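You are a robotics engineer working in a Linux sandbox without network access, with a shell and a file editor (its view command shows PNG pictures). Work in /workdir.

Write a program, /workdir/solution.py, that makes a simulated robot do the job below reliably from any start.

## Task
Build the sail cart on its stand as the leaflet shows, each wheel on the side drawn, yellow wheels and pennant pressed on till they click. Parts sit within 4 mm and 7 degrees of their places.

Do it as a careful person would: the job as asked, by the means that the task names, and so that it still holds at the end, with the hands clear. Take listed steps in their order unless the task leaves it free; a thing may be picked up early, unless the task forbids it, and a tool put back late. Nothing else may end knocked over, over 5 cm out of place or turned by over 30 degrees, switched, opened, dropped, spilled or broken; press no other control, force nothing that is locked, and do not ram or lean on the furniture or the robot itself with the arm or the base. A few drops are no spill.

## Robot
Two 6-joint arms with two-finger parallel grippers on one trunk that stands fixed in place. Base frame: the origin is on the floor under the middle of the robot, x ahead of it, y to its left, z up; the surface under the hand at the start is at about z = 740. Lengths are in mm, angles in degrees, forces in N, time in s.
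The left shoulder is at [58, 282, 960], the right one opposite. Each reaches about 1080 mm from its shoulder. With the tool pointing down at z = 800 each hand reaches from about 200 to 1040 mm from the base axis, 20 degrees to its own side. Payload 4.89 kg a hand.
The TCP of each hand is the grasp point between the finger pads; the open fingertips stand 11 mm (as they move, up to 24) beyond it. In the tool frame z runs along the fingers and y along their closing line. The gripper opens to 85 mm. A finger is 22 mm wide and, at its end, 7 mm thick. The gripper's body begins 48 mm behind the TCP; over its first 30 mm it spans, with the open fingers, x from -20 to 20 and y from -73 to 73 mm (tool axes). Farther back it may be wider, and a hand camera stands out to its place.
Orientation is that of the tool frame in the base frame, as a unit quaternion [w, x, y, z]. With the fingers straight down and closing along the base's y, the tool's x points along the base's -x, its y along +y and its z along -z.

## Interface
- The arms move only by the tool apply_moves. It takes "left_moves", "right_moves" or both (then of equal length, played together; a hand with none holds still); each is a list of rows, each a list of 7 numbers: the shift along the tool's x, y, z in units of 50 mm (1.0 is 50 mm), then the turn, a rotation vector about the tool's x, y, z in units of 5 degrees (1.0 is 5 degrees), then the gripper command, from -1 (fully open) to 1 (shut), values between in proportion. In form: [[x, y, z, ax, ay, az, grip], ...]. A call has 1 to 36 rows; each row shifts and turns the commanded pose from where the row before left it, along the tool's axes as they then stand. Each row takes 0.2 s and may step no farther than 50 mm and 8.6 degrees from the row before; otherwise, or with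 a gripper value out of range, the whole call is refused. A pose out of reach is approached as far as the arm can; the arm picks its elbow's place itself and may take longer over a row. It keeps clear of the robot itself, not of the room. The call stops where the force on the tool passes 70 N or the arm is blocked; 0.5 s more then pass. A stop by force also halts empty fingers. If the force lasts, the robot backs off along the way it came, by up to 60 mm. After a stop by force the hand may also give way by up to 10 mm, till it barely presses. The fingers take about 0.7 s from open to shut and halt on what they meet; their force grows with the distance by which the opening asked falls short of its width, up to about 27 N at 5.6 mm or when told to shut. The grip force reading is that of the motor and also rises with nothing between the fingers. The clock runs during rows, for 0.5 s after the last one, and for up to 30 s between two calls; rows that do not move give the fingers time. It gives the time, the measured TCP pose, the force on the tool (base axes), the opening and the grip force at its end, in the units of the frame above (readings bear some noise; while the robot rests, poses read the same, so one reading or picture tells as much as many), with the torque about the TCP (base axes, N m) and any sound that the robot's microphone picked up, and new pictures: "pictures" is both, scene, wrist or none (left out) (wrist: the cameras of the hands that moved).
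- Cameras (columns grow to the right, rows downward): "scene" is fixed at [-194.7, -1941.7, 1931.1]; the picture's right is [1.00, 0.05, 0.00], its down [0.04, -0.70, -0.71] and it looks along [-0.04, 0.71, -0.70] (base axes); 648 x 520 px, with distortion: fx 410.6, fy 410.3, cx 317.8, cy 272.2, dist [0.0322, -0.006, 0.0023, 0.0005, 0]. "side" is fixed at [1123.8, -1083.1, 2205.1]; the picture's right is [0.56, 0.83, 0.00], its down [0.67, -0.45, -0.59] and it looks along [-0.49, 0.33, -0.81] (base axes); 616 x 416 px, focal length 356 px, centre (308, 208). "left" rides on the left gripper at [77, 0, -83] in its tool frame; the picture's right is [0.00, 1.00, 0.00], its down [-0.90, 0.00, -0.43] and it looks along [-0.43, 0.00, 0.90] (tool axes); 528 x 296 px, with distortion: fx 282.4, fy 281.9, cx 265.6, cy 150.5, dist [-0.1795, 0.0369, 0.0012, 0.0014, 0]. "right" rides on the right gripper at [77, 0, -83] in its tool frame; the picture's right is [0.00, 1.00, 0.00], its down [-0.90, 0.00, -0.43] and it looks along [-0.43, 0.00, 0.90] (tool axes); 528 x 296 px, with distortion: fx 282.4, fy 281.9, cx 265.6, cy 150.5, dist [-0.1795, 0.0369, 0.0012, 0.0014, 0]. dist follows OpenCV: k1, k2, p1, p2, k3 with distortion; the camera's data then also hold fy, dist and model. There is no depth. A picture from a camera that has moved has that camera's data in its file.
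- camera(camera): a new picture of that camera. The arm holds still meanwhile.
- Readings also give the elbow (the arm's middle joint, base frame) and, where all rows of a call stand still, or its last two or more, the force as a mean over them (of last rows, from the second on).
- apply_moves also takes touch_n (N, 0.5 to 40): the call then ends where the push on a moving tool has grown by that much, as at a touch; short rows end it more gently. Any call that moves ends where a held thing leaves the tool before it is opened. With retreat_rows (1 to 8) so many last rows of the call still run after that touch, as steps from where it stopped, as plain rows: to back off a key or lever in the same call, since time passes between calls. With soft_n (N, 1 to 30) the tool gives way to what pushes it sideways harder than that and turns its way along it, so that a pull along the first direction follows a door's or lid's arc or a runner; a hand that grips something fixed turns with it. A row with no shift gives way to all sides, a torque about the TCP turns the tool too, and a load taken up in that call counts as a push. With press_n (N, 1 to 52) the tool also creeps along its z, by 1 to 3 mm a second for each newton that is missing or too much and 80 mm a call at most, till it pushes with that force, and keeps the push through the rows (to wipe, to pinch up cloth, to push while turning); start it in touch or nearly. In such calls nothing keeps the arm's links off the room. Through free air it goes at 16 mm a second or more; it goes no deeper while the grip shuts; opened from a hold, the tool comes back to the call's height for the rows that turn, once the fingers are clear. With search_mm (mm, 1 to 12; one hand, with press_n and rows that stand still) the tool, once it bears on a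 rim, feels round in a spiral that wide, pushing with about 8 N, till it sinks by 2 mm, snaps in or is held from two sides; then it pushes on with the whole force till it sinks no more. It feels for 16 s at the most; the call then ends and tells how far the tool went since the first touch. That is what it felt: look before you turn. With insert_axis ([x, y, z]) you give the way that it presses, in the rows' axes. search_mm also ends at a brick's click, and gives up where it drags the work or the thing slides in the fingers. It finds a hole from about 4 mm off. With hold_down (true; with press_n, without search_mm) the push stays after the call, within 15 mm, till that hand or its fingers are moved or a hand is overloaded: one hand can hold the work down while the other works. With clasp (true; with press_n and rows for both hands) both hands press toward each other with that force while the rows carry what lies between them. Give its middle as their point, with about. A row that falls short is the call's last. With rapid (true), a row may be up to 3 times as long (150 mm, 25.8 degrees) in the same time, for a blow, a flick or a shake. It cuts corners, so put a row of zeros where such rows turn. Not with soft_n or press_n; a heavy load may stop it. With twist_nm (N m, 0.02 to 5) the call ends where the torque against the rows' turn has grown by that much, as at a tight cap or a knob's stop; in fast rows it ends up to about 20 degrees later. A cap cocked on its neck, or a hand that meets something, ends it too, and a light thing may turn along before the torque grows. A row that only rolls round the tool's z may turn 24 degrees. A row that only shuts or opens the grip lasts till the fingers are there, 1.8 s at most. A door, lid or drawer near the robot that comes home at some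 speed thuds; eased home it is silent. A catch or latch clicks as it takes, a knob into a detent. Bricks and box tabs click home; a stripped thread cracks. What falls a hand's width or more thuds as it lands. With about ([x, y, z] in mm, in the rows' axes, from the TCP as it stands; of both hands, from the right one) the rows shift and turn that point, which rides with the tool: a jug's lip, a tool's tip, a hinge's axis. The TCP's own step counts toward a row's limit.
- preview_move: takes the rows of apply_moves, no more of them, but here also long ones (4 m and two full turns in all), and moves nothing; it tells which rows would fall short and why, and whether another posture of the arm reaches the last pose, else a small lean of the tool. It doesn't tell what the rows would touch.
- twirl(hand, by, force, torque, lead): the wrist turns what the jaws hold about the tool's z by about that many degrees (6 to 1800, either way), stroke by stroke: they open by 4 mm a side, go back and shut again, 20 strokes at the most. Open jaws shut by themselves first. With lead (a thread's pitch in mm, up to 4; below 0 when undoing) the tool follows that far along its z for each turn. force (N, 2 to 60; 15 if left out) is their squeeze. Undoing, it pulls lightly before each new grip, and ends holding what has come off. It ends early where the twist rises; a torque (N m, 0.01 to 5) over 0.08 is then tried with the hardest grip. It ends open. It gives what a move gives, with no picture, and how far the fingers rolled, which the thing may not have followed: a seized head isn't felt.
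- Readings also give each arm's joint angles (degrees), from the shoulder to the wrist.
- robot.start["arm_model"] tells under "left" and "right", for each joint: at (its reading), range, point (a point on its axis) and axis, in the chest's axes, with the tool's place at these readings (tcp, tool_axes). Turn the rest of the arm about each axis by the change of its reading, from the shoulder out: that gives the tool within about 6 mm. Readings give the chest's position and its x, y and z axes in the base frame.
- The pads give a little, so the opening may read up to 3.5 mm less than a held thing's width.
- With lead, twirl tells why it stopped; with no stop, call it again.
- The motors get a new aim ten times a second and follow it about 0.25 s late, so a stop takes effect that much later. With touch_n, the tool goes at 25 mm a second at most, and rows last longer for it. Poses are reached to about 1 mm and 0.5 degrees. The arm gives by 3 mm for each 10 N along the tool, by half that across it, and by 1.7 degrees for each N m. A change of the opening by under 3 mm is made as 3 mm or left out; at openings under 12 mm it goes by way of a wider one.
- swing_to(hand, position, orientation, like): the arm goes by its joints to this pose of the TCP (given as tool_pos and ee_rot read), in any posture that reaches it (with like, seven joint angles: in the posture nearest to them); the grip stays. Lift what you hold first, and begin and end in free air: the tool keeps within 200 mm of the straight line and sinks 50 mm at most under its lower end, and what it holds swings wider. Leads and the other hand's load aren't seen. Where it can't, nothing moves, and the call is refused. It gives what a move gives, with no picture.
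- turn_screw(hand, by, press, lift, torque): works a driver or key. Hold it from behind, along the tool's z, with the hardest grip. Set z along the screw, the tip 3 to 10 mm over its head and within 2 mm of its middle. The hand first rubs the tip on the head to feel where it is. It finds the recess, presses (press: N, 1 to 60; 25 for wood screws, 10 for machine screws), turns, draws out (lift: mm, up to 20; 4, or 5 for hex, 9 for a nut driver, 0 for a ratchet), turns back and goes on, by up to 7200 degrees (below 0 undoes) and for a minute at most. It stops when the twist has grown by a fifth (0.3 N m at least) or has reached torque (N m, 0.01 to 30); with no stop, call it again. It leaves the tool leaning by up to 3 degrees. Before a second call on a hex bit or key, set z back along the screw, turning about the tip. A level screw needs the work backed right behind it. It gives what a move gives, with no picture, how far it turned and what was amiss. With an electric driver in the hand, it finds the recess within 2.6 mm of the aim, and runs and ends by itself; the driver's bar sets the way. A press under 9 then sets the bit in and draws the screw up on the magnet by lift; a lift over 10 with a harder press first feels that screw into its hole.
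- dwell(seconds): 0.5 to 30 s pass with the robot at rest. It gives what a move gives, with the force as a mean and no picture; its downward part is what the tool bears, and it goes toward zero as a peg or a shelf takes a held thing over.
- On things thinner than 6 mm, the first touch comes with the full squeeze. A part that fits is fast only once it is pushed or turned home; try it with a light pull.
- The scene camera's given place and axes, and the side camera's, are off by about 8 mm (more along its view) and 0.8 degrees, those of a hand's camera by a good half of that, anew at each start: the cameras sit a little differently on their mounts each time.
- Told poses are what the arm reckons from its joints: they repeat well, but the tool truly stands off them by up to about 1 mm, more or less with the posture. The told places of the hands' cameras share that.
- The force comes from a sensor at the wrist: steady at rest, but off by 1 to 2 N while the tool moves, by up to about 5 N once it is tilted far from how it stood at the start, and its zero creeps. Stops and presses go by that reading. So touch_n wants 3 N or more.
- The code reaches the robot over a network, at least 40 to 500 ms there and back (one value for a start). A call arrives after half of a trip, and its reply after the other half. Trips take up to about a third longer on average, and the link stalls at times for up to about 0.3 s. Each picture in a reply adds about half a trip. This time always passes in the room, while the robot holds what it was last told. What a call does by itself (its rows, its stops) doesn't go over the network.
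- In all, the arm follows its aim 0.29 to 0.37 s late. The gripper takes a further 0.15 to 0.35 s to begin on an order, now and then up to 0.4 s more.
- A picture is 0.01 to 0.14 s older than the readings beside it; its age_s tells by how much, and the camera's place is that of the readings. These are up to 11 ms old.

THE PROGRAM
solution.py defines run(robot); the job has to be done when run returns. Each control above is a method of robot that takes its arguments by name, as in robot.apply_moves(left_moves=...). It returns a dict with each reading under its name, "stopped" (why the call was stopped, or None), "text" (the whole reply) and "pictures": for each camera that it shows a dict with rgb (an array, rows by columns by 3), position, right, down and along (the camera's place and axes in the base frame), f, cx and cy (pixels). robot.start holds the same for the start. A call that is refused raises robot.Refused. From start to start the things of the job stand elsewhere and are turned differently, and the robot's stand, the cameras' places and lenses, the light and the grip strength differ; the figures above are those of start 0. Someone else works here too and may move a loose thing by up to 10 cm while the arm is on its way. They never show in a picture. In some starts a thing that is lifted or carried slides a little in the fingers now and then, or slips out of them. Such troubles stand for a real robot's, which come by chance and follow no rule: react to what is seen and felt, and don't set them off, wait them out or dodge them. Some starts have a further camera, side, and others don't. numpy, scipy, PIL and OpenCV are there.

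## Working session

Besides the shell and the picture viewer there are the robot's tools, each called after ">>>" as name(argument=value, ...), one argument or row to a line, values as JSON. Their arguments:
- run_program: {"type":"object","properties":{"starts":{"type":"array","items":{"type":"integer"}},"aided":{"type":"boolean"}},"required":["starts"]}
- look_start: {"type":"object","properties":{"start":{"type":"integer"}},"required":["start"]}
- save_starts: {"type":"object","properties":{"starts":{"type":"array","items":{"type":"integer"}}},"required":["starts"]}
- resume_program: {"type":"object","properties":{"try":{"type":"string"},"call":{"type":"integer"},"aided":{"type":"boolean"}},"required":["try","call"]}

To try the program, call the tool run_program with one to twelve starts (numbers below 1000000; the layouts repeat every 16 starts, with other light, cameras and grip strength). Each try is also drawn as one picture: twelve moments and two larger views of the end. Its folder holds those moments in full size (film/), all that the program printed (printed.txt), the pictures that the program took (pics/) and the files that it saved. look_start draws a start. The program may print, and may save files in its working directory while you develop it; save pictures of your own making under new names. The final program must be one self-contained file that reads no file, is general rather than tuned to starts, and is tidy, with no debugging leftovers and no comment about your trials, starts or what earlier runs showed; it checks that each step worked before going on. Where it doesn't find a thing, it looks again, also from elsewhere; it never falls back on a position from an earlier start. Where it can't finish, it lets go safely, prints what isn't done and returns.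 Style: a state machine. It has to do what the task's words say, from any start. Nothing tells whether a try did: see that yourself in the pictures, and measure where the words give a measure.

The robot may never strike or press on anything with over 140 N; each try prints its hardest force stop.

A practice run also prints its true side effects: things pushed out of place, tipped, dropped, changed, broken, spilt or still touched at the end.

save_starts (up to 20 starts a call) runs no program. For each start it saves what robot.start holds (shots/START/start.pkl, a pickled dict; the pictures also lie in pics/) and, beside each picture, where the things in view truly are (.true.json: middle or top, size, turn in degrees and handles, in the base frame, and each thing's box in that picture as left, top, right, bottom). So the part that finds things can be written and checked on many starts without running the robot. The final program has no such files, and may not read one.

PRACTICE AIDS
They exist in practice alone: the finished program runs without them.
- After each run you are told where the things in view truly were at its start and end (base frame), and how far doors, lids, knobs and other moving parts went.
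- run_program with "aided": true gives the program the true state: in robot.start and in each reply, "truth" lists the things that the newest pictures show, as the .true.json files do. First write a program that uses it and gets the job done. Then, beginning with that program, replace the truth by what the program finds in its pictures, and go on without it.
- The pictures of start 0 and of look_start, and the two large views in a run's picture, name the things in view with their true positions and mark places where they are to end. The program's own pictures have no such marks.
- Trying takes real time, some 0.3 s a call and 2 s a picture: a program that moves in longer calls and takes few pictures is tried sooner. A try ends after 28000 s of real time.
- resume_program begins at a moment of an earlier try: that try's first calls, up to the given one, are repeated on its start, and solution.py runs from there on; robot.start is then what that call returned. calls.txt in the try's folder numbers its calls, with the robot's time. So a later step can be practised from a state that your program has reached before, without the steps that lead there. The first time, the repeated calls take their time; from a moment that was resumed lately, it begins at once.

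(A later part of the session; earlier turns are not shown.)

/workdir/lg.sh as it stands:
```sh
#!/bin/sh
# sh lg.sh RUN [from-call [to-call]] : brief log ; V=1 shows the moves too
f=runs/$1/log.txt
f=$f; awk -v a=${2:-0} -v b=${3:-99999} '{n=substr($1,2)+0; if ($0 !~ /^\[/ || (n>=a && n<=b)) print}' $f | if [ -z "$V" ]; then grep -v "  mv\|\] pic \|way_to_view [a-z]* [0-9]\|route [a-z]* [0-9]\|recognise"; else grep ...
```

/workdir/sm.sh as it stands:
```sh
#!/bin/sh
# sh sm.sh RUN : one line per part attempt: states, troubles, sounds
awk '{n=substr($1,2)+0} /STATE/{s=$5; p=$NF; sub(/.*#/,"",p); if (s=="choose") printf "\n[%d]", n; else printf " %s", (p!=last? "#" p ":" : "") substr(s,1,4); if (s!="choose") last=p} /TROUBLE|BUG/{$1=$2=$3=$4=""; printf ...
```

```bash
cd /workdir; for s in 18 19 20 21 22 26 28 34 42; do echo "== $s"; sh sm.sh 015_start$s | grep "<\|(!\|push\|sear\|nudg\|give"| cut -c1-330; done; grep -h "creep" runs/015_start19/log.txt | awk '{printf "%s ", $NF}'; W=250 V=1 sh lg.sh 015_start42 60 90 | grep "mv\|TEXT\|TROU\|REFU\|plan_\|STATE"
```

```text
== 18
[339] #4:insp plan pick carr <356 the yellow wheel left the fingers> reco
[357] sear
== 19
== 20
[60] #8:sear
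[68] #0:insp plan pick <81 the left hand fell short> reco
[82] insp <85 the left hand fell short> reco
== 21
[290] #3:insp plan pick carr hand <319 the bead has shifted in the hand> reco carr set_
[328] insp plan pick carr hand <355 the bead has shifted in the hand> reco set_ <362 the bead left the fingers> reco
[362] sear
[576] #6:insp plan pick carr <595 the seat left the fingers> reco
[595] sear
[772] #8:insp plan pick carr alig (!794) (!795) <795 the left hand fell short> reco carr alig inse rele chec
[825] #9:insp plan pick carr <842 the sail left the fingers> reco
[842] sear
== 22
[60] #9:sear
[560] #7:insp plan pick carr <580 the nose left the fingers> reco
[580] sear
== 26
[613] #8:insp plan pick carr alig <639 the mast is not seen in the hand> reco carr alig <651 the mast is not seen in the hand> reco carr alig <662 the mast is not seen in the hand> reco set_
[680] sear
[692] insp plan nudg
[706] insp plan nudg
[723] insp plan nudg
[740] insp plan nudg
[755] insp plan nudg
[770] insp plan nudg
[787] insp plan nudg
[804] insp plan nudg
[821] insp plan nudg
[838] insp plan nudg
[855] insp plan nudg
[872] insp plan nudg
[889] insp plan nudg
[906] insp plan nudg
[923] insp plan nudg
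[940] insp plan nudg
[957] insp plan nudg
[974] insp plan nudg give fini ww2718]
== 28
[191] sear
[592] #8:insp plan pick carr alig inse <630 the mast does not go in> reco carr alig inse rele chec
== 34
[649] insp plan nudg <659 no way to take the sail> reco
[659] insp plan nudg <667 no way to take the sail> reco
[667] insp plan nudg <675 no way to take the sail> reco
[675] insp plan nudg <683 no way to take the sail> reco
[683] insp plan nudg <691 no way to take the sail> w
== 42
[64] #0:insp plan pick <75 the left hand fell short> reco
[76] insp <79 the left hand fell short> reco
[79] insp plan pick <90 the left hand fell short> reco
[91] insp <94 the left hand fell short> reco
[94] insp plan pick <105 the left hand fell short> reco
[106] insp <109 the left hand fell short> w
0.3 -0.3 0.2 0.1 0.1 0.0 -0.0 0.1 0.2 -1.2 -1.1 0.7 0.4 0.4 0.7 0.6 0.4 1.1 1.3 2.9 3.3 3.0 [60] mv l 7 [816.03 543.78 942.38] err [-0.16 0.28 0. ] 0.3 F [ 0.9 -2.6 0.4] op 85.1
[63] mv l 6 [636.23 542.38 942.38] err [ 0.04 -0.7 0. ] 0.3 F [ 0.8 -2.2 0.7] op 85.1
[64] STATE choose None
[64] STATE inspect axle#0
[66] mv l 6 [717.63 523.08 822.68] err [-0.06 -0.62 -0.36] 0.2 F [ 0.3 -1.5 0.8] op 85.1
[69] mv l 23 [684.13 506.08 798.28] err [-0.28 -0.13 0.1 ] 0.2 F [ 0.5 -5.4 2.2] op 85.1
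[70] STATE plan axle#0
[70] plan_pick axle l (0, 4.5, 0) w52 z[-0. 0. 1.] c0.9 lean1 (39.7s)
[70] STATE pick axle#0
[71] mv l 1 [684.13 506.08 798.28] err [-0.14 -0.07 0.05] 0.2 F [ 0.4 -5.3 2.2] op 66.4
[73] mv l 26 [762.93 515.98 812.18] err [ 0.53 -0.26 0.27] 0.2 F [-0.4 -0.5 -0.5] op 66.4
[75] mv l 3 [766.33 516.58 804.88] err [ 1.75 -0.01 19.25] 1.5 F [-6.5 -3.1 39.4] op 66.4
[75] TROUBLE the left hand fell short
[75] STATE recover axle#0
[76] mv l 3 [763.33 516.18 805.18] err [ 0.67 0.07 -6.87] 0.7 F [-1.1 -1.1 24.4] op 66.4
[76] STATE choose axle#0
[76] STATE inspect axle#0
[77] mv l 1 [763.13 516.18 805.98] err [-0.2 0. 0.8] 0.0 F [-0.2 0. 0.2] op 85.1
[79] mv l 4 [764.03 494.38 819.88] err [ -2.37 -0.24 -12.05] 0.9 F [0. 0.3 0. ] op 85.1
[79] TROUBLE the left hand fell short
[79] STATE recover axle#0
[79] STATE choose axle#0
[79] STATE inspect axle#0
[81] mv l 3 [766.73 494.88 831.38] err [ 0.33 0.26 -0.55] 0.4 F [-0.3 -0.3 0.2] op 85.1
[84] mv l 27 [775.43 467.08 822.28] err [ 0.05 -0.38 -0.26] 0.2 F [-1. -1.9 1. ] op 85.1
[85] STATE plan axle#0
[85] plan_pick axle l (0, 4.5, 0) w52 z[-0. 0. 1.] c1.5 lean2 (11.6s)
[85] STATE pick axle#0
[86] mv l 1 [775.43 467.08 822.28] err [ 0.03 -0.19 -0.13] 0.1 F [-1.2 -1.8 1.1] op 66.4
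[88] mv l 11 [766.43 516.18 811.48] err [-0.13 -0.03 0.21] 0.3 F [ 0.9 -0.6 0.4] op 66.4
[90] mv l 3 [767.53 516.38 804.88] err [ 2.83 0.02 20.85] 0.9 F [-1.3 -3.5 42.6] op 66.4
[90] TROUBLE the left hand fell short
[90] STATE recover axle#0
```

```bash
cd /workdir; grep "recognise axle\|relocate axle" runs/015_start42/log.txt | head -8 | cut -c1-150; echo; grep "recognise axle\|relocate axle" runs/015_start20/log.txt | head -8 | cut -c1-150; echo; sh lg.sh 015_start34 628 660 | cut -c1-190; echo; sh lg.sh 015_start26 613 692 | cut -c1-170
```

```text
[64 t121 w138] recognise axle 0.83 [763.3 516.7 764.4] z[-0.    0.01 -1.  ] x[0.98 0.2  0.  ] (17.3s)
[64 t121 w149] recognise axle 0.83 [878.3 476.8 750.8] z[-0. -0.  1.] x[ 1.  -0.1  0. ] (11.5s)
[70 t146 w192] relocate axle 0.67 [763.  516.7 764.2] z[ 0.01  0.01 -1.  ] x[0.98 0.18 0.02] (4.0s)
[74 t165 w249] relocate axle 0.68 [765.1 516.8 763.9] z[ 0.02  0.01 -1.  ] x[0.97 0.26 0.02] (1.1s)
[85 t182 w275] relocate axle 0.58 [768.  516.7 763.5] z[ 0.03  0.01 -1.  ] x[0.99 0.16 0.03] (0.7s)
[85 t182 w278] recognise axle 0.58 [768.  516.9 763.6] z[ 0.06  0.   -1.  ] x[ 0.45 -0.89  0.02] (3.3s)
[89 t198 w323] relocate axle 0.63 [765.4 516.3 762.3] z[ 0.03 -0.   -1.  ] x[0.97 0.23 0.03] (1.2s)
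[89 t198 w325] recognise axle 0.65 [765.5 516.8 750.6] z[-0.01  0.    1.  ] x[ 1.   -0.08  0.01] (2.7s)

[60 t97 w110] recognise axle 0.80 [488.2  77.7 762.9] z[ 0.    0.02 -1.  ] x[-0.76  0.65  0.01] (12.7s)
[60 t97 w115] recognise axle 0.80 [764.7 348.9 751.2] z[-0.   -0.01  1.  ] x[0.99 0.11 0.  ] (5.1s)
[76 t161 w285] relocate axle 0.72 [489.   77.9 763.5] z[ 0.    0.02 -1.  ] x[-0.76  0.65  0.01] (1.0s)
[80 t180 w310] relocate axle 0.73 [489.1  78.2 763.9] z[ 0.    0.01 -1.  ] x[-0.77  0.64  0.  ] (1.1s)
[91 t193 w332] relocate axle 0.62 [494.3  75.7 763.8] z[ 0.   -0.01 -1.  ] x[-0.79  0.61 -0.01] (0.7s)
[91 t193 w334] recognise axle 0.79 [494.2  75.5 751.1] z[0.01 0.01 1.  ] x[ 1.    0.03 -0.01] (2.2s)
[95 t205 w347] relocate axle 0.75 [494.3  75.1 750.8] z[0. 0. 1.] x[-0.86  0.5   0.  ] (1.3s)
[105 t221 w371] relocate axle 0.80 [ 610.7 -133.7  791.2] z[0.3  0.82 0.48] x[-0.24 -0.42  0.87] (0.7s)

[631] creep 2.6
[631] relocate mast 0.64 [775.2 25.7 788.5] z[-0. 0. 1.] x[ 0. -1. 0.] (0.9s)
[631] moved [-1.23 5.26 0.88] [-2.43 -0.99 0.66] [119, 120, 121]
[631] relocate sail 0.76 [774.4 24.1 975.9] z[ 0.01 -0.01 1. ] x[-0.02 -1. -0. ] (3.4s)
[631] moved [ 1.3 -0.53 -1.16] [-0.29 -0.05 -0. ] [119, 120, 121]
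[631] measure True [ 1.52 -0.22 140.18 -0.53 0.28 -1. ] cart [ 2.61 0.57 -0.13 -0.83 2.46 -0.33] base [-1.19 0.05 0.1 1.04 -2.45 0.39]
[631] STATE insert sail#9
[639] short 126.0
[640] short 1.7
[640] STATE release sail#9
[642] STATE check sail#9
[646] creep 0.9
[646] relocate mast 0.38 [775.6 26.2 789.1] z[-0.01 -0.01 1. ] x[ 0.01 -1. -0.01] (0.6s)
[646] moved [0. 0. 0.] [0. 0. 0.] [122, 123]
[646] relocate sail 0.81 [774.9 25.3 836.7] z[-0. 0. 1.] x[-0.01 -1. 0. ] (0.2s)
[646] moved [ 1.98 -5.1 0.65] [ 1.79 1. -0.56] [122, 123]
[646] measure True [ 3.32 1.01 0.76 -1.1 1.84 -0.68] cart [ 1.05 -0.15 -0.61 0.22 0.34 0. ] base [-1.19 0.05 0.1 1.04 -2.45 0.39]
[649] creep 0.9
[649] relocate mast 0.49 [775.1 26.1 789.5] z[-0. -0.01 1. ] x[ 0.01 -1. -0.01] (1.8s)
[649] moved [0. 0. 0.] [0. 0. 0.] [122, 123, 124]
[649] relocate sail 0.84 [775. 25.5 836.8] z[-0. 0. 1.] x[-0.01 -1. 0. ] (1.0s)
[649] moved [-0.13 -0.66 -0.07] [ 0.46 -0.09 0.19] [122, 123, 124]
[649] measure True [ 3.49 0.93 0.91 -1.06 2.28 -0.49] cart [ 0.91 0.02 -0.86 0.2 -0.07 -0.2 ] base [-1.19 0.05 0.1 1.04 -2.45 0.39]
[649] STATE choose sail#9
[649] STATE inspect sail#9
[657] relocate sail 0.78 [774.9 25.6 837.3] z[-0. 0. 1.] x[-0.01 -1. 0. ] (6.3s)
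[657] moved [ 0.13 -0.1 0.55] [ 0.13 0.16 -0.17] [125, 126]
[657] STATE plan sail#9
[657] plan_pick sail None (1.1s)
[657] STATE nudge sail#9
[659] TROUBLE no way to take the sail
[659] STATE recover sail#9
[659] STATE choose sail#9
[659] STATE inspect sail#9
 File "solution.py", line 2271, in g
 return f(self)
 File "solution.py", line 1896, in nudge
 raise Trouble(f'no way to take the {part.kind.name}')
<run_path>.Trouble: no way to take the sail

During handling of the above exception, another exception occurred:

Traceback (most recent call last):
 File "solution.py", line 2310, in run
 job.run()
 ~~~~~~~^^
 File "solution.py", line 1670, in run
 state = state()
 File "solution.py", line 2276, in g
 raise SystemExit
SystemExit


[613] creep 0.6
[613] relocate nose 0.85 [774.1 76.3 799.1] z[-0.01 0. 1. ] x[-0.01 -1. 0. ] (0.1s)
[613] moved [ 0.15 0.27 -0.14] [ 0.18 -0.95 -0.02] [113, 114]
[613] measure True [-0.37 0.33 -0.1 1.09 0.23 -0.01] cart [ 0.59 0.08 -0.17 -0.53 -0.29 -0.61]
[613] short -0.1
[613] STATE choose nose#7
[613] STATE inspect mast#8
[621] relocate mast 0.66 [874.9 -45.3 750.5] z[-0. 0. 1.] x[ 0.01 -1. 0. ] (1.0s)
[621] moved [ 0.22 -0.22 -0.12] [ 0.01 -0. 0.78] [115, 116]
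[621] STATE plan mast#8
[621] plan_pick mast r (1, 12, 0) w8 z[-0.5 0. -0.9] c0.5 lean30 (1.1s)
[621] STATE pick mast#8
[625] still_there mast True (0.0s)
[625] relocate mast 0.67 [874.6 -45.4 751.6] z[0. 0. 1.] x[ 0.01 -1. 0. ] (1.6s)
[625] moved [-0.11 -0.05 0.7 ] [-0. 0.08 -0.51] [117, 115, 116]
[629] STATE carry mast#8
[629] plan_carry mast ('r (1, 12, 0) w8 z[-0.5 0. -0.9] c0.2 lean30', None) (0.1s)
[631] STATE align mast#8
[639] creep 0.5
[639] relocate mast 0.53 [774.5 126.6 820.5] z[ 0.01 -0. 1. ] x[-0.05 -1. 0. ] (2.8s)
[639] moved [0. 0. 0.] [0. 0. 0.] [118, 119, 120]
[639] measure False [-0.08 0.41 31.37 -0.77 -0.48 -0.15] cart [ 0.5 0. -0.04 0.2 0.14 -0.45]
[639] TROUBLE the mast is not seen in the hand
[639] STATE recover mast#8
[639] STATE carry mast#8
[641] plan_carry mast ('r (1, 12, 0) w8 z[-0.5 0. -0.9] c0.4 lean30', None) (0.1s)
[643] STATE align mast#8
[651] creep 0.7
[651] relocate mast 0.51 [773.6 126.7 820.5] z[ 0. -0. 1.] x[-0.02 -1. -0. ] (3.2s)
[651] moved [0. 0. 0.] [0. 0. 0.] [121, 122, 123]
[651] measure False [-0.24 -0.8 30.79 -0.05 0.42 0.38] cart [ 0.73 0.04 0.26 -0.06 -0.26 -0.51]
[651] TROUBLE the mast is not seen in the hand
[651] STATE recover mast#8
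[651] STATE carry mast#8
[653] plan_carry mast ('r (1, 12, 0) w8 z[-0.5 0. -0.9] c0.4 lean30', None) (0.0s)
[655] STATE align mast#8
[662] creep 0.5
[662] relocate mast 0.44 [774.3 126.1 821.1] z[0. 0. 1.] x[-0.03 -1. 0. ] (1.0s)
[662] moved [0. 0. 0.] [0. 0. 0.] [124, 125, 126]
[662] measure False [ 0.33 0.02 31.42 -0.13 -0.49 -0.15] cart [ 0.49 -0.13 0.11 0.07 0.16 -0.41]
[662] TROUBLE the mast is not seen in the hand
[662] STATE recover mast#8
[662] STATE set_down mast#8
[662] parking mast [741.3 329.2 833.3] z[ 0.25 0.43 -0.87] x[0.44 0.75 0.49] (0.0s)
[662] route right None (0.0s)
[662] route right None (0.0s)
[669] TEXT stopped in row 10 (right hand): the force on the tool changed by as much as was asked
[672] STATE choose mast#8
[672] STATE inspect mast#8
[680] relocate mast 0.20 [740.2 353.6 774.6] z[0. 0. 1.] x[-0.94 -0.35 0. ] (0.8s)
[680] moved [0. 0. 0.] [0. 0. 0.] [127, 128]
[680] STATE choose mast#8
[680] STATE search mast#8
[692] relocate mast 0.79 [750.2 338.9 759.9] z[ 0.52 0.85 -0.03] x[-0.86 0.52 -0.02] (0.7s)
[692] moved [-0.03 0.14 0.51] [ 0.03 -0.34 0.07] [131, 132]
[692] STATE choose mast#8
[692] STATE inspect mast#8
```

```bash
cd /workdir && wc -l src/*.py && cat src/1_geo.py src/2_models.py
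```

```text
   215 src/1_geo.py
   171 src/2_models.py
    63 src/3_kin.py
   341 src/4_vision.py
   303 src/5_world.py
   252 src/6_grasp.py
   294 src/7_rig.py
   461 src/8_job.py
   212 src/hooks.py
  2312 total
"""Builds the sail cart as its leaflet shows: axles, beads, yellow wheels, seat, nose, mast, sail, pennant.

Every thing is modelled by convex pieces. The hand cameras are calibrated on the chassis, and the models are
fitted to the edges in their pictures. A planner picks grasps, hand-overs and paths that keep clear of the rest.
The state machine at the end of the file runs the steps and checks each. Lengths are in mm, angles in degrees.
"""
from collections import namedtuple
from functools import cached_property, lru_cache
from itertools import islice

import cv2
import numpy as np
from scipy.spatial import ConvexHull
from scipy.spatial.transform import Rotation

# ---------------------------------------------------------------- geometry

X, Y, Z = np.eye(3)


def norm(v):
    return np.linalg.norm(v, axis=-1)


def unit(v):
    return np.asarray(v, float) / (norm(v)[..., None] + 1e-12)


def angle(a, b):
    return np.degrees(np.arccos(np.clip((unit(a) * unit(b)).sum(-1), -1, 1)))


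def turn(axis, degrees):
    return Rotation.from_rotvec(np.multiply.outer(degrees, axis), degrees=True).as_matrix()


def turn_onto(a, b):
    """The least turn that takes the direction a to b."""
    axis = np.cross(a, b)
    return turn(unit(axis if norm(axis) > 1e-6 else np.cross(a, (0.6, 0.8, 0.1))), angle(a, b))


def rotvec(R):
    return Rotation.from_matrix(R).as_rotvec(degrees=True)


def pose(position=(0, 0, 0), rotation=np.eye(3)):
    """One pose, or a stack of them, as 4 x 4 matrices."""
    T = np.zeros(np.broadcast_shapes(np.shape(position)[:-1], np.shape(rotation)[:-2]) + (4, 4))
    T[..., :3, :3], T[..., :3, 3], T[..., 3, 3] = rotation, position, 1
    return T


def inv(T):
    return np.linalg.inv(T)


def apply(T, points):
    points = np.asarray(points, float)
    if points.ndim == 1:
        return T[..., :3, :3] @ points + T[..., :3, 3]
    return points @ np.swapaxes(T[..., :3, :3], -1, -2) + T[..., None, :3, 3]


def twist(v):
    """The pose for three shifts and three turns."""
    return pose(v[:3], turn(v[3:], 1))


def untwist(T):
    return np.concatenate([T[..., :3, 3], rotvec(T[..., :3, :3])], -1)


def box(x, y, z):
    return np.array([[a, b, c] for a in x for b in y for c in z], float)


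def ring(radius, z, n):
    a = np.arange(n) * 2 * np.pi / n
    radius *= 2 / (1 + np.cos(np.pi / n))
    return np.c_[radius * np.cos(a), radius * np.sin(a), np.full(n, z)]


def lathe(n, *profile):
    return np.vstack([ring(radius, z, n) for radius, z in profile])


def rectangle(x, y, z):
    return box(x, y, [z])[[0, 1, 3, 2]]


class Solid:
    """A convex piece of a thing: its corners, face planes and edges."""

    def __init__(self, points, colour=None, grain=3.):
        hull = ConvexHull(points)
        planes = hull.equations
        face = (np.abs(planes[:, None] - planes[None]).max(2) < 1e-5).argmax(1)
        self.colour, self.grain, self.volume = colour, grain, hull.volume
        self.points, self.planes = points[hull.vertices], planes[np.unique(face)]
        self.low, self.high = points.min(0), points.max(0)
        self.middle, self.radius = (self.low + self.high) / 2, norm(self.high - self.low) / 2
        self.edges = np.array([[*points[np.delete(hull.simplices[i], k)], planes[i, :3], planes[j, :3]]
                               for i, near in enumerate(hull.neighbors) for k, j in enumerate(near)
                               if i < j and face[i] != face[j]])

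    def heights(self, points):
        return points @ self.planes[:, :3].T + self.planes[:, 3]

    @cached_property
    def cloud(self):
        """Points all over the surface."""
        axes = [np.arange(a + 0.4, b + self.grain / 2, self.grain) for a, b in zip(self.low, self.high)]
        grid = np.stack(np.meshgrid(*axes), -1).reshape(-1, 3)
        heights = self.heights(grid)
        grid -= self.planes[heights.argmax(1), :3] * heights.max(1)[:, None]
        grid = grid[(np.abs(heights.max(1)) < self.grain / 2) & (self.heights(grid).max(1) < 0.05)]
        lines = [np.linspace(a, b, int(norm(b - a) / self.grain) + 2)[1:-1] for a, b, m, n in self.edges if m @ n < 0.8]
        return np.vstack([self.points, grid, *lines])

    def hides(self, eye, points, margin):
        """Which of the points the piece, grown by margin, hides from the eye."""
        sight, centre = points - eye, self.middle - eye
        nearest = np.clip(sight @ centre / (sight * sight).sum(1), 0, 1)[:, None] * sight
        hidden = norm(nearest - centre) < self.radius + 2 * max(margin, 0)
        if hidden.any():
            a, b = self.heights(eye) - margin, self.heights(points[hidden]) - margin
            t = a / (a - b + 1e-12)
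            enter, leave = np.where(b < a, t, 0).max(1), np.where(b >= a, t, 1).min(1)
            hidden[hidden] = (enter > 0) & (enter < np.minimum(leave, 1))
        return hidden


class Shape:
    """Convex pieces, and the rims of holes as (outline, face normal)."""

    def __init__(self, solids, rims=()):
        self.solids, self.rims = solids, rims
        self.middles, self.radii = np.array([s.middle for s in solids]), np.array([s.radius for s in solids])
        edges = [solid.edges for solid in solids]
        edges += [[[a, b, n, n] for a, b in zip(line, np.roll(line, 1, 0))] for line, n in rims]
        self.owner = np.concatenate([np.full(len(e), i) for i, e in enumerate(edges)])
        self.edges = np.vstack(edges)
        self.sharp = ((self.edges[:, 2] * self.edges[:, 3]).sum(1) < 0.8) | (self.owner >= len(solids))
        self.points = np.vstack([solid.points for solid in solids])
        self.low, self.high = self.points.min(0), self.points.max(0)
        self.middle, self.radius = (self.low + self.high) / 2, norm(self.high - self.low) / 2

    @cached_property
    def cloud(self):
        return np.vstack([solid.cloud for solid in self.solids])

    def gaps(self, points, cap):
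        """How far each point is outside the shape (never more than it truly is), up to cap."""
        result = np.full(len(points), float(cap))
        near = np.flatnonzero(((points > self.low - cap) & (points < self.high + cap)).all(1))
        for solid in self.solids if len(near) else ():
            outside = norm(np.maximum(np.maximum(solid.low - points[near], points[near] - solid.high), 0))
            close, outside = near[outside < cap], outside[outside < cap]
            gap = np.maximum(solid.heights(points[close]).max(1), np.where(outside > 0, outside, -np.inf))
            result[close] = np.minimum(result[close], gap)
        return result

    def visible(self, eye, spacing):
        """Points on the edges seen from the eye: place, edge direction, outward side (of outlines), piece."""
        a, b, n0, n1 = self.edges.transpose(1, 0, 2)
        sight = eye - (a + b) / 2
        f0, f1 = (n0 * unit(sight)).sum(1), (n1 * unit(sight)).sum(1)
        outline = (f0 > 0) != (f1 > 0)
        keep = np.flatnonzero(outline | (self.sharp & (np.minimum(f0, f1) > 0.12)))
        seen = norm(np.cross(b - a, sight)) / norm(sight) ** 2
        count = np.round(seen[keep] / spacing + 0.3).astype(int)
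        e = np.repeat(keep, count)
        along = (np.arange(len(e)) - np.repeat(np.cumsum(count) - count, count) + 0.5) / np.repeat(count, count)
        points = a[e] + (b - a)[e] * along[:, None]
        free = np.ones(len(e), bool)
        for i, solid in enumerate(self.solids):
            free &= (self.owner[e] == i) | ~solid.hides(eye, points, -0.1)
        e = e[free]
        return points[free], unit(b - a)[e], (n0 + n1)[e] * outline[e, None], self.owner[e]


def gaps(points, bodies, cap=20.):
    """How far each point is from the nearest of the bodies, given as (shape, pose), up to cap."""
    flat = points.reshape(-1, 3)
    result = np.full(len(flat), float(cap))
    for shape, T in bodies:
        result = np.minimum(result, shape.gaps((flat - T[:3, 3]) @ T[:3, :3], cap))
    return result.reshape(points.shape[:-1])


def clearance(shape, poses, bodies, cap=6.):
    """The least gap, up to cap, between the bodies and a shape at each of its poses; coarse pieces count as nearer."""
    least = np.full(len(poses), float(cap))
    for body, T in bodies:
        local = inv(T) @ poses
        middles = apply(local, shape.middles)
        near = norm(np.maximum(np.maximum(body.low - middles, middles - body.high), 0)) < shape.radii + cap + 6
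        for i in np.flatnonzero(near.any(0)):
            solid, which = shape.solids[i], near[:, i] & (least > -3)
            points, allowance = apply(local[which], solid.cloud), (solid.grain - 3) / 1.5
            gap = body.gaps(points.reshape(-1, 3), cap + allowance).reshape(points.shape[:2]).min(1) - allowance
            least[which] = np.minimum(least[which], gap)
    return least


def hidden(eye, points, bodies, margin=0.):
    """Which of the points the bodies hide from the eye."""
    result = np.zeros(len(points), bool)
    for shape, T in bodies:
        back = inv(T)
        local_eye, local = apply(back, eye), apply(back, points)
        for solid in shape.solids:
            result |= solid.hides(local_eye, local, margin)
    return result


# ---------------------------------------------------------------- the hand, the board and the parts

TABLE_Z, BOARD_Z, DECK_Z = 740., 751., 799.
CAMERA = pose((77, 0, -83), turn(Y, -25.5) @ turn(Z, 90))
DOWN = turn(Y, 180)
ACROSS = turn(X, -90)


def fingertip(opening):
    """How far the fingertips stand beyond the TCP."""
    return np.sqrt(57.3 ** 2 - (opening / 2 - 5.1) ** 2) - 32.8


def link(half_width, radius, *joints):
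    return np.vstack([ring(radius, 0, 8)[:, [2, 0, 1]] + (x, y, z) for y, z in joints for x in (-half_width, half_width)])


@lru_cache(None)
def pads(opening):
    h, t = opening / 2, fingertip(opening)
    return Shape([Solid(box((-11, 11), (s * h, s * (h + 6.7)), (t - 37.5, t))) for s in (-1, 1)])


@lru_cache(None)
def knuckles(opening):
    h, t = opening / 2, fingertip(opening)
    crank = np.radians(34) - np.arcsin((h - 5.1) / 57.3)
    drive = (30.6 + 31.7 * np.cos(crank), 31.7 * np.sin(crank) - 83.5)
    pieces = [(box((-7.5, 7.5), (h + 6.7, h + 13.5), (t - 40, t - 4)), 3.),
              (link(14, 6.5, (h + 7.7, t - 45), (h + 25.6, t - 50.8), drive, (30.6, -83.5)), 6.),
              (link(19.5, 6, (h + 7.7, t - 45), (13.2, -77.5)), 6.)]
    return Shape([Solid(points * (1, s, 1), grain=grain) for points, grain in pieces for s in (-1, 1)])


HOUSING = [Solid(np.vstack([box((-20, 20), (-20, 20), [-48]), box((-20, 20), (-43, 43), (-72, -95))]), grain=6.),
           Solid(lathe(12, (39, -82), (40, -200)), grain=12.),
           Solid(box((-57, -35), (-20, 20), (-123, -82)), grain=8.),
           Solid(apply(CAMERA, box((-18, 18), (-14, 14), (-33, -4))), grain=6.),
           Solid(link(6, 6, (35, -124), (78, -104))[:, [1, 0, 2]], grain=8.)]


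@lru_cache(None)
def gripper(opening):
    return Shape(pads(opening).solids + knuckles(opening).solids + HOUSING)


def spread(width, room=7):
    """The opening with which the fingers go round a thing of this width."""
    return int(max(round(width + 2 * room), 16))


# The cart's frame lies in the middle of the deck's top, x towards the nose, y to the yellow wheels' side.
AXLE_X, AXLE_Z, SEAT_X, NOSE_X, MAST_X, MAST_Z = (60., -60.), -18., -50., 68., 18., -10.
DECK = Solid(box((-90, 90), (-22, 22), (-12, 0)), 'wood')
SOCKET = Solid(box((6, 30), (-12, 12), (0, 12)), 'brown')
TUBES = [Solid(lathe(20, (6.5, -28), (6.5, 28)) @ ACROSS.T + (x, 0, AXLE_Z), 'teal') for x in AXLE_X]
CHASSIS = Shape([DECK, SOCKET, *TUBES],
                [(rectangle((13.75, 22.25), (-4.25, 4.25), 12), Z), (rectangle((-60.3, -39.7), (-5.25, 5.25), 0), Z),
                 (rectangle((62.75, 73.25), (-10.3, 10.3), 0), Z)])
STAND = Shape([Solid(box((-40, 40), (-30, 30), (-48, -7)), 'wood')])
CHASSIS_ON_STAND = Shape(CHASSIS.solids + STAND.solids, CHASSIS.rims)
BOARD = Shape([Solid(box((-420, 420), (-170, 170), (-59, -48)))])
TABLE = Shape([Solid(box((-640, 640), (-210, 600), (-100, -59)))])
HOLDERS = Shape([Solid(box((173, 207), (-94, -66), (-48, -38)), 'wood'), Solid(box((256, 284), (-97, -63), (-48, -38)), 'wood'),
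                 Solid(box((177, 203), (87, 113), (-48, -27)), 'wood')])
PINS = Shape([Solid(box((x - r, x + r), (y - r, y + r), (-48, top)), 'wood')
              for x, y, r, top in [(355, -80, 2.5, -41), (-297, 30, 2.5, -41), (-350, 30, 2.5, -41), (310, 70, 4, -20)]])
LABEL = Shape([Solid(box((-57, 57), (-168, -145), (-49, -47.9)), 'white')])
LEAFLET = Shape([Solid(np.vstack([box((-350, 350), (190, 450), [-59]), box((-350, 350), (300, 370), [210])]))])
WALL = Shape([Solid(box((-760, -635), (-900, 600), (-100, 700)))])


Grasp = namedtuple('Grasp', 'tool width opening cost fit_cost family')


class Kind:
    """A kind of part: its shape, the colour to find it by, how it goes in, and where it may be gripped.

    It goes in by travel along its own z, and mouth is the point that meets its partner first. A site is (middle of
    the contact, closing axis, width, cost to carry by, cost to fit by, holds), and a hold is (how far the contact
    is behind the fingertips, how far off the pads' middle, cost).
    """

    def __init__(self, name, shape, colour, travel=0., mouth=0., sites=(), turns=1):
        self.name, self.shape, self.colour, self.sites, self.is_round = name, shape, colour, sites, turns > 4
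        self.travel, self.mouth = travel, mouth * Z
        self.spins = pose(rotation=turn(Z, np.arange(turns) * 360 / turns))
        self.colours = sorted({solid.colour for solid in shape.solids} - {None})
        self.points = shape.cloud[::len(shape.cloud) // 30]
        self.centre = np.average([s.points.mean(0) for s in shape.solids], 0, [s.volume for s in shape.solids])

    @cached_property
    def rests(self):
        """The directions, in the part's frame, that can point up while it lies still; upright comes first."""
        hull, ups = Solid(self.shape.points), [Z]
        heights = hull.heights(self.centre)
        for plane, height in sorted(zip(hull.planes, heights), key=lambda face: -face[1]):
            up = -plane[:3]
            up = np.array([np.hypot(*up[:2]), 0, up[2]]) if self.is_round else up
            if hull.heights(self.centre - plane[:3] * height).max() < 0.3 and angle(ups, up).min() > 14:
                ups.append(up)
        return np.array(ups)

    @cached_property
    def grasps(self):
        """The ways to grip the part, leaving out those that differ only by one of its spins."""
        found = []
        for site, (middle, closing, width, carry_cost, fit_cost, holds) in enumerate(self.sites):
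            closing = unit(closing)
            first = unit(np.cross(closing, X if abs(closing[1]) > 0.5 else Y))
            for y in (closing,) if len(self.spins) > 1 and not closing[2] else (closing, -closing):
                for z in turn(y, np.arange(0, 360, 15)) @ first:
                    x = np.cross(y, z)
                    for depth, offset, cost in holds:
                        for side in {offset, -offset}:
                            G = pose(middle - z * (fingertip(width) - depth) - x * side, np.c_[x, y, z])
                            cloud = apply(inv(G), self.shape.cloud)
                            if (gripper(round(width + 3.4)).gaps(cloud, 2).min() > 1.2 and all(
                                    gripper(spread(width)).gaps(cloud + Z * back, 3).min() > 2 for back in (0, 15, 30))):
                                found.append(Grasp(G, round(width), spread(width), carry_cost + cost, fit_cost, (site, depth, offset)))
        return found


def sail_panels():
    x = np.array([-9.4, -0.3, 5.5, 8.5, 8.5, 5.5, -0.3, -9.4])
    low, high = np.linspace(-62.3, 62.3, 8), np.linspace(-44.1, 44.1, 8)
    return [Solid(np.array([[x[k] - t, y[k], z] for k in (i, i + 1) for t in (0, 1.2) for y, z in ((low, 3.5), (high, 100.3))]),
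                  'blue' if i % 2 else None) for i in range(7)]


NEVER, AWKWARD = np.inf, 4.
RIM_HOLDS, END_HOLDS, DEEP_HOLD = [(4.5, 0, 0.4), (9, 0, 0), (4.5, 6, 0.8)], [(3, 0, 0), (7, 8.5, 0)], [(12, 0, 0)]
CART = Kind('chassis', CHASSIS_ON_STAND, 'wood')
AXLE = Kind('axle', Shape([Solid(lathe(36, (25.8, 0.2), (25.8, 12.4)), 'red'), Solid(lathe(20, (6.8, 12.4), (6.8, 25)), 'red'),
                           Solid(lathe(12, (2.5, 25), (2.5, 104)), 'wood')]), 'red', 78.5, 104,
            [((0, 0, 6.3), Y, 52, 0, 0, RIM_HOLDS), *[((0, 0, z), Y, 5, cost, NEVER, DEEP_HOLD) for z, cost in ((48, 0), (68, 0), (88, 0.5))]], 24)
BEAD = Kind('bead', Shape([Solid(lathe(20, (6.9, 0.4), (6.9, 11.6)), 'white')], [(ring(2.8, 0.4, 12), -Z), (ring(2.8, 11.6, 12), Z)]),
            'white', -22, 0,
            [((0, 0, 6), Y, 14, 0, 0, [(4.5, 0, 0.2), (8, 0, 0), (4.5, 6, 0.6)]), *[((0, 0, z), Y, 14, 0.5, 0, END_HOLDS) for z in (2.5, 9.5)],
             *[((0, 0, 6), (0, y, z), width, AWKWARD, NEVER, [(2, 7, 0)]) for y, z, width in ((0, 1, 12), (1, 2, 16), (1, -2, 16), (2, 1, 17), (2, -1, 17))]], 24)
WHEEL = Kind('yellow wheel', Shape([Solid(lathe(36, (25.9, 0.3), (25.9, 12.7)), 'yellow')], [(ring(2.85, 0.3, 12), -Z)]), 'yellow', -9.5, 0,
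             [((0, 0, 6.5), Y, 52, 0, 0, RIM_HOLDS), ((17, 0, 6.5), Z, 13, 0.1, NEVER, [(7, 0, 0)])], 24)
SEAT = Kind('seat', Shape([Solid(box((-18, 18), (-17, 17), (0, 11.7)), 'green'), Solid(box((-10, 10), (-5, 5), (-8.7, 0)), 'green'),
                           Solid(np.vstack([box((-17.7, -10.9), (-17, 17), [11.7]), box((-24, -17.4), (-17, 17), [38])]), 'green')]),
            'green', -9, -9,
            [((-3, 0, 7), Y, 34, 0, 0, [(4.5, 0, 0), (9, 0, 0)]), ((-18.3, 0, 28), (0.97, 0, 0.24), 6.5, 0.6, 0.3, [(8, 0, 0)]),
             ((-17.5, 0, 26), Y, 34, 1.2, 0.3, [(6, 0, 0)]), ((8, 0, 1.5), Z, 20.5, 1.5, NEVER, [(6, 0, 0)])])
NOSE = Kind('nose', Shape([Solid(np.vstack([box((-16, 7.8), (-19, 19), (0, 18)), box([34.2], (-5, 5), (0, 4.7))]), 'purple'),
                           Solid(box((-4.9, 4.9), (-10, 10), (-9, 0)), 'purple')]), 'purple', -9, -9,
            [((-3, 0, 9), Y, 38, 0, 0, [(6, 0, 0), (11, 0, 0.1)]), ((0, 0, 4.5), Z, 27, 1, NEVER, [(8, 0, 0)]),
             ((9.1, 0, 2.5), X, 50, 3, NEVER, [(5, 0, 0)]), ((0, 0, -5), Y, 20, 1.5, NEVER, [(3, 0, 0), (8, 8, 0)])])
MAST = Kind('mast', Shape([Solid(np.vstack([box((-4, 4), (-4, 4), (0, 166.5)), box((-3, 3), (-3, 3), [169.8])]), 'timber'),
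                           Solid(box((-8, 8), (-8, 8), (36, 47)), 'timber'), Solid(lathe(12, (1.95, 169.8), (1.95, 178)), 'timber')]),
            'timber', MAST_Z - 12, 0,
            [((0, 0, z), Y, 8, cost, 0, DEEP_HOLD) for z, cost in ((16, 1), (70, 0), (105, 0), (150, 0.2))], 4)
SAIL = Kind('sail', Shape([Solid(box((-7.5, 7.5), (-7.5, 7.5), (0, 120)), 'wood'), *sail_panels()],
                          [(rectangle((-4.4, 4.4), (-4.4, 4.4), 120), Z), (rectangle((-4.4, 4.4), (-4.4, 4.4), 0), -Z)]), 'blue', -131, 0,
            [((0, 0, 112), Y, 15, 0, 0, [(9, 0, 0), (6, 4, 0.3), (12, 4, 0.1)]), ((0, 0, 112), X, 15, 0.3, 0, [(9, 0, 0), (6, 4, 0.3)]),
             *[((-3, 0, z), Y, 15, 1, 0, [(5, 0, 0)]) for z in (30, 70)]])
PENNANT = Kind('pennant', Shape([Solid(lathe(20, (6.9, 0), (6.9, 17), (3.8, 20)), 'orange'),
                                 Solid(np.array([[x, y, z] for y in (-1, 1) for x, z in ((6, 3.5), (6, 18), (32.5, 11))], float), 'orange')],
                                [(ring(2.3, 0, 12), -Z)]), 'orange', -8, 0,
               [((0, 0, 10), Z, 20, 0.5, NEVER, [(4, 0, 0), (4, 5, 0.1)]),
                ((0, 0, 10), Y, 14, 0, 0, [(6, 0, 0), (6, 4.5, 0.2)]), ((15, 0, 11), Y, 2, 0.4, 0, [(5.5, 0, 0), (8, 5.5, 0)])])
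HOMES = {SAIL: pose((310, 70, -48), turn(Z, -90)), MAST: pose((190, 100, -48))}
PRESSES = [Grasp(pose(rotation=turn(axis, slant)) @ pose(np.sign(slant) * np.array(edge) - fingertip(0) * Z), 0, 0, 0.5 * (abs(slant) > 50), 0, slant)
           for axis, edge, slants in [(Y, (11, 0, 0), (0, -30, 30, -45, 45, -60, 60, -75, 75, -90, 90)),
                                      *[(X, (x, -6.7, 0), (-90, 90, -60, 60)) for x in (-9, 9)]] for slant in slants]
BEAD.spins = np.vstack([BEAD.spins, BEAD.spins @ pose((0, 0, 12), DOWN)])
```

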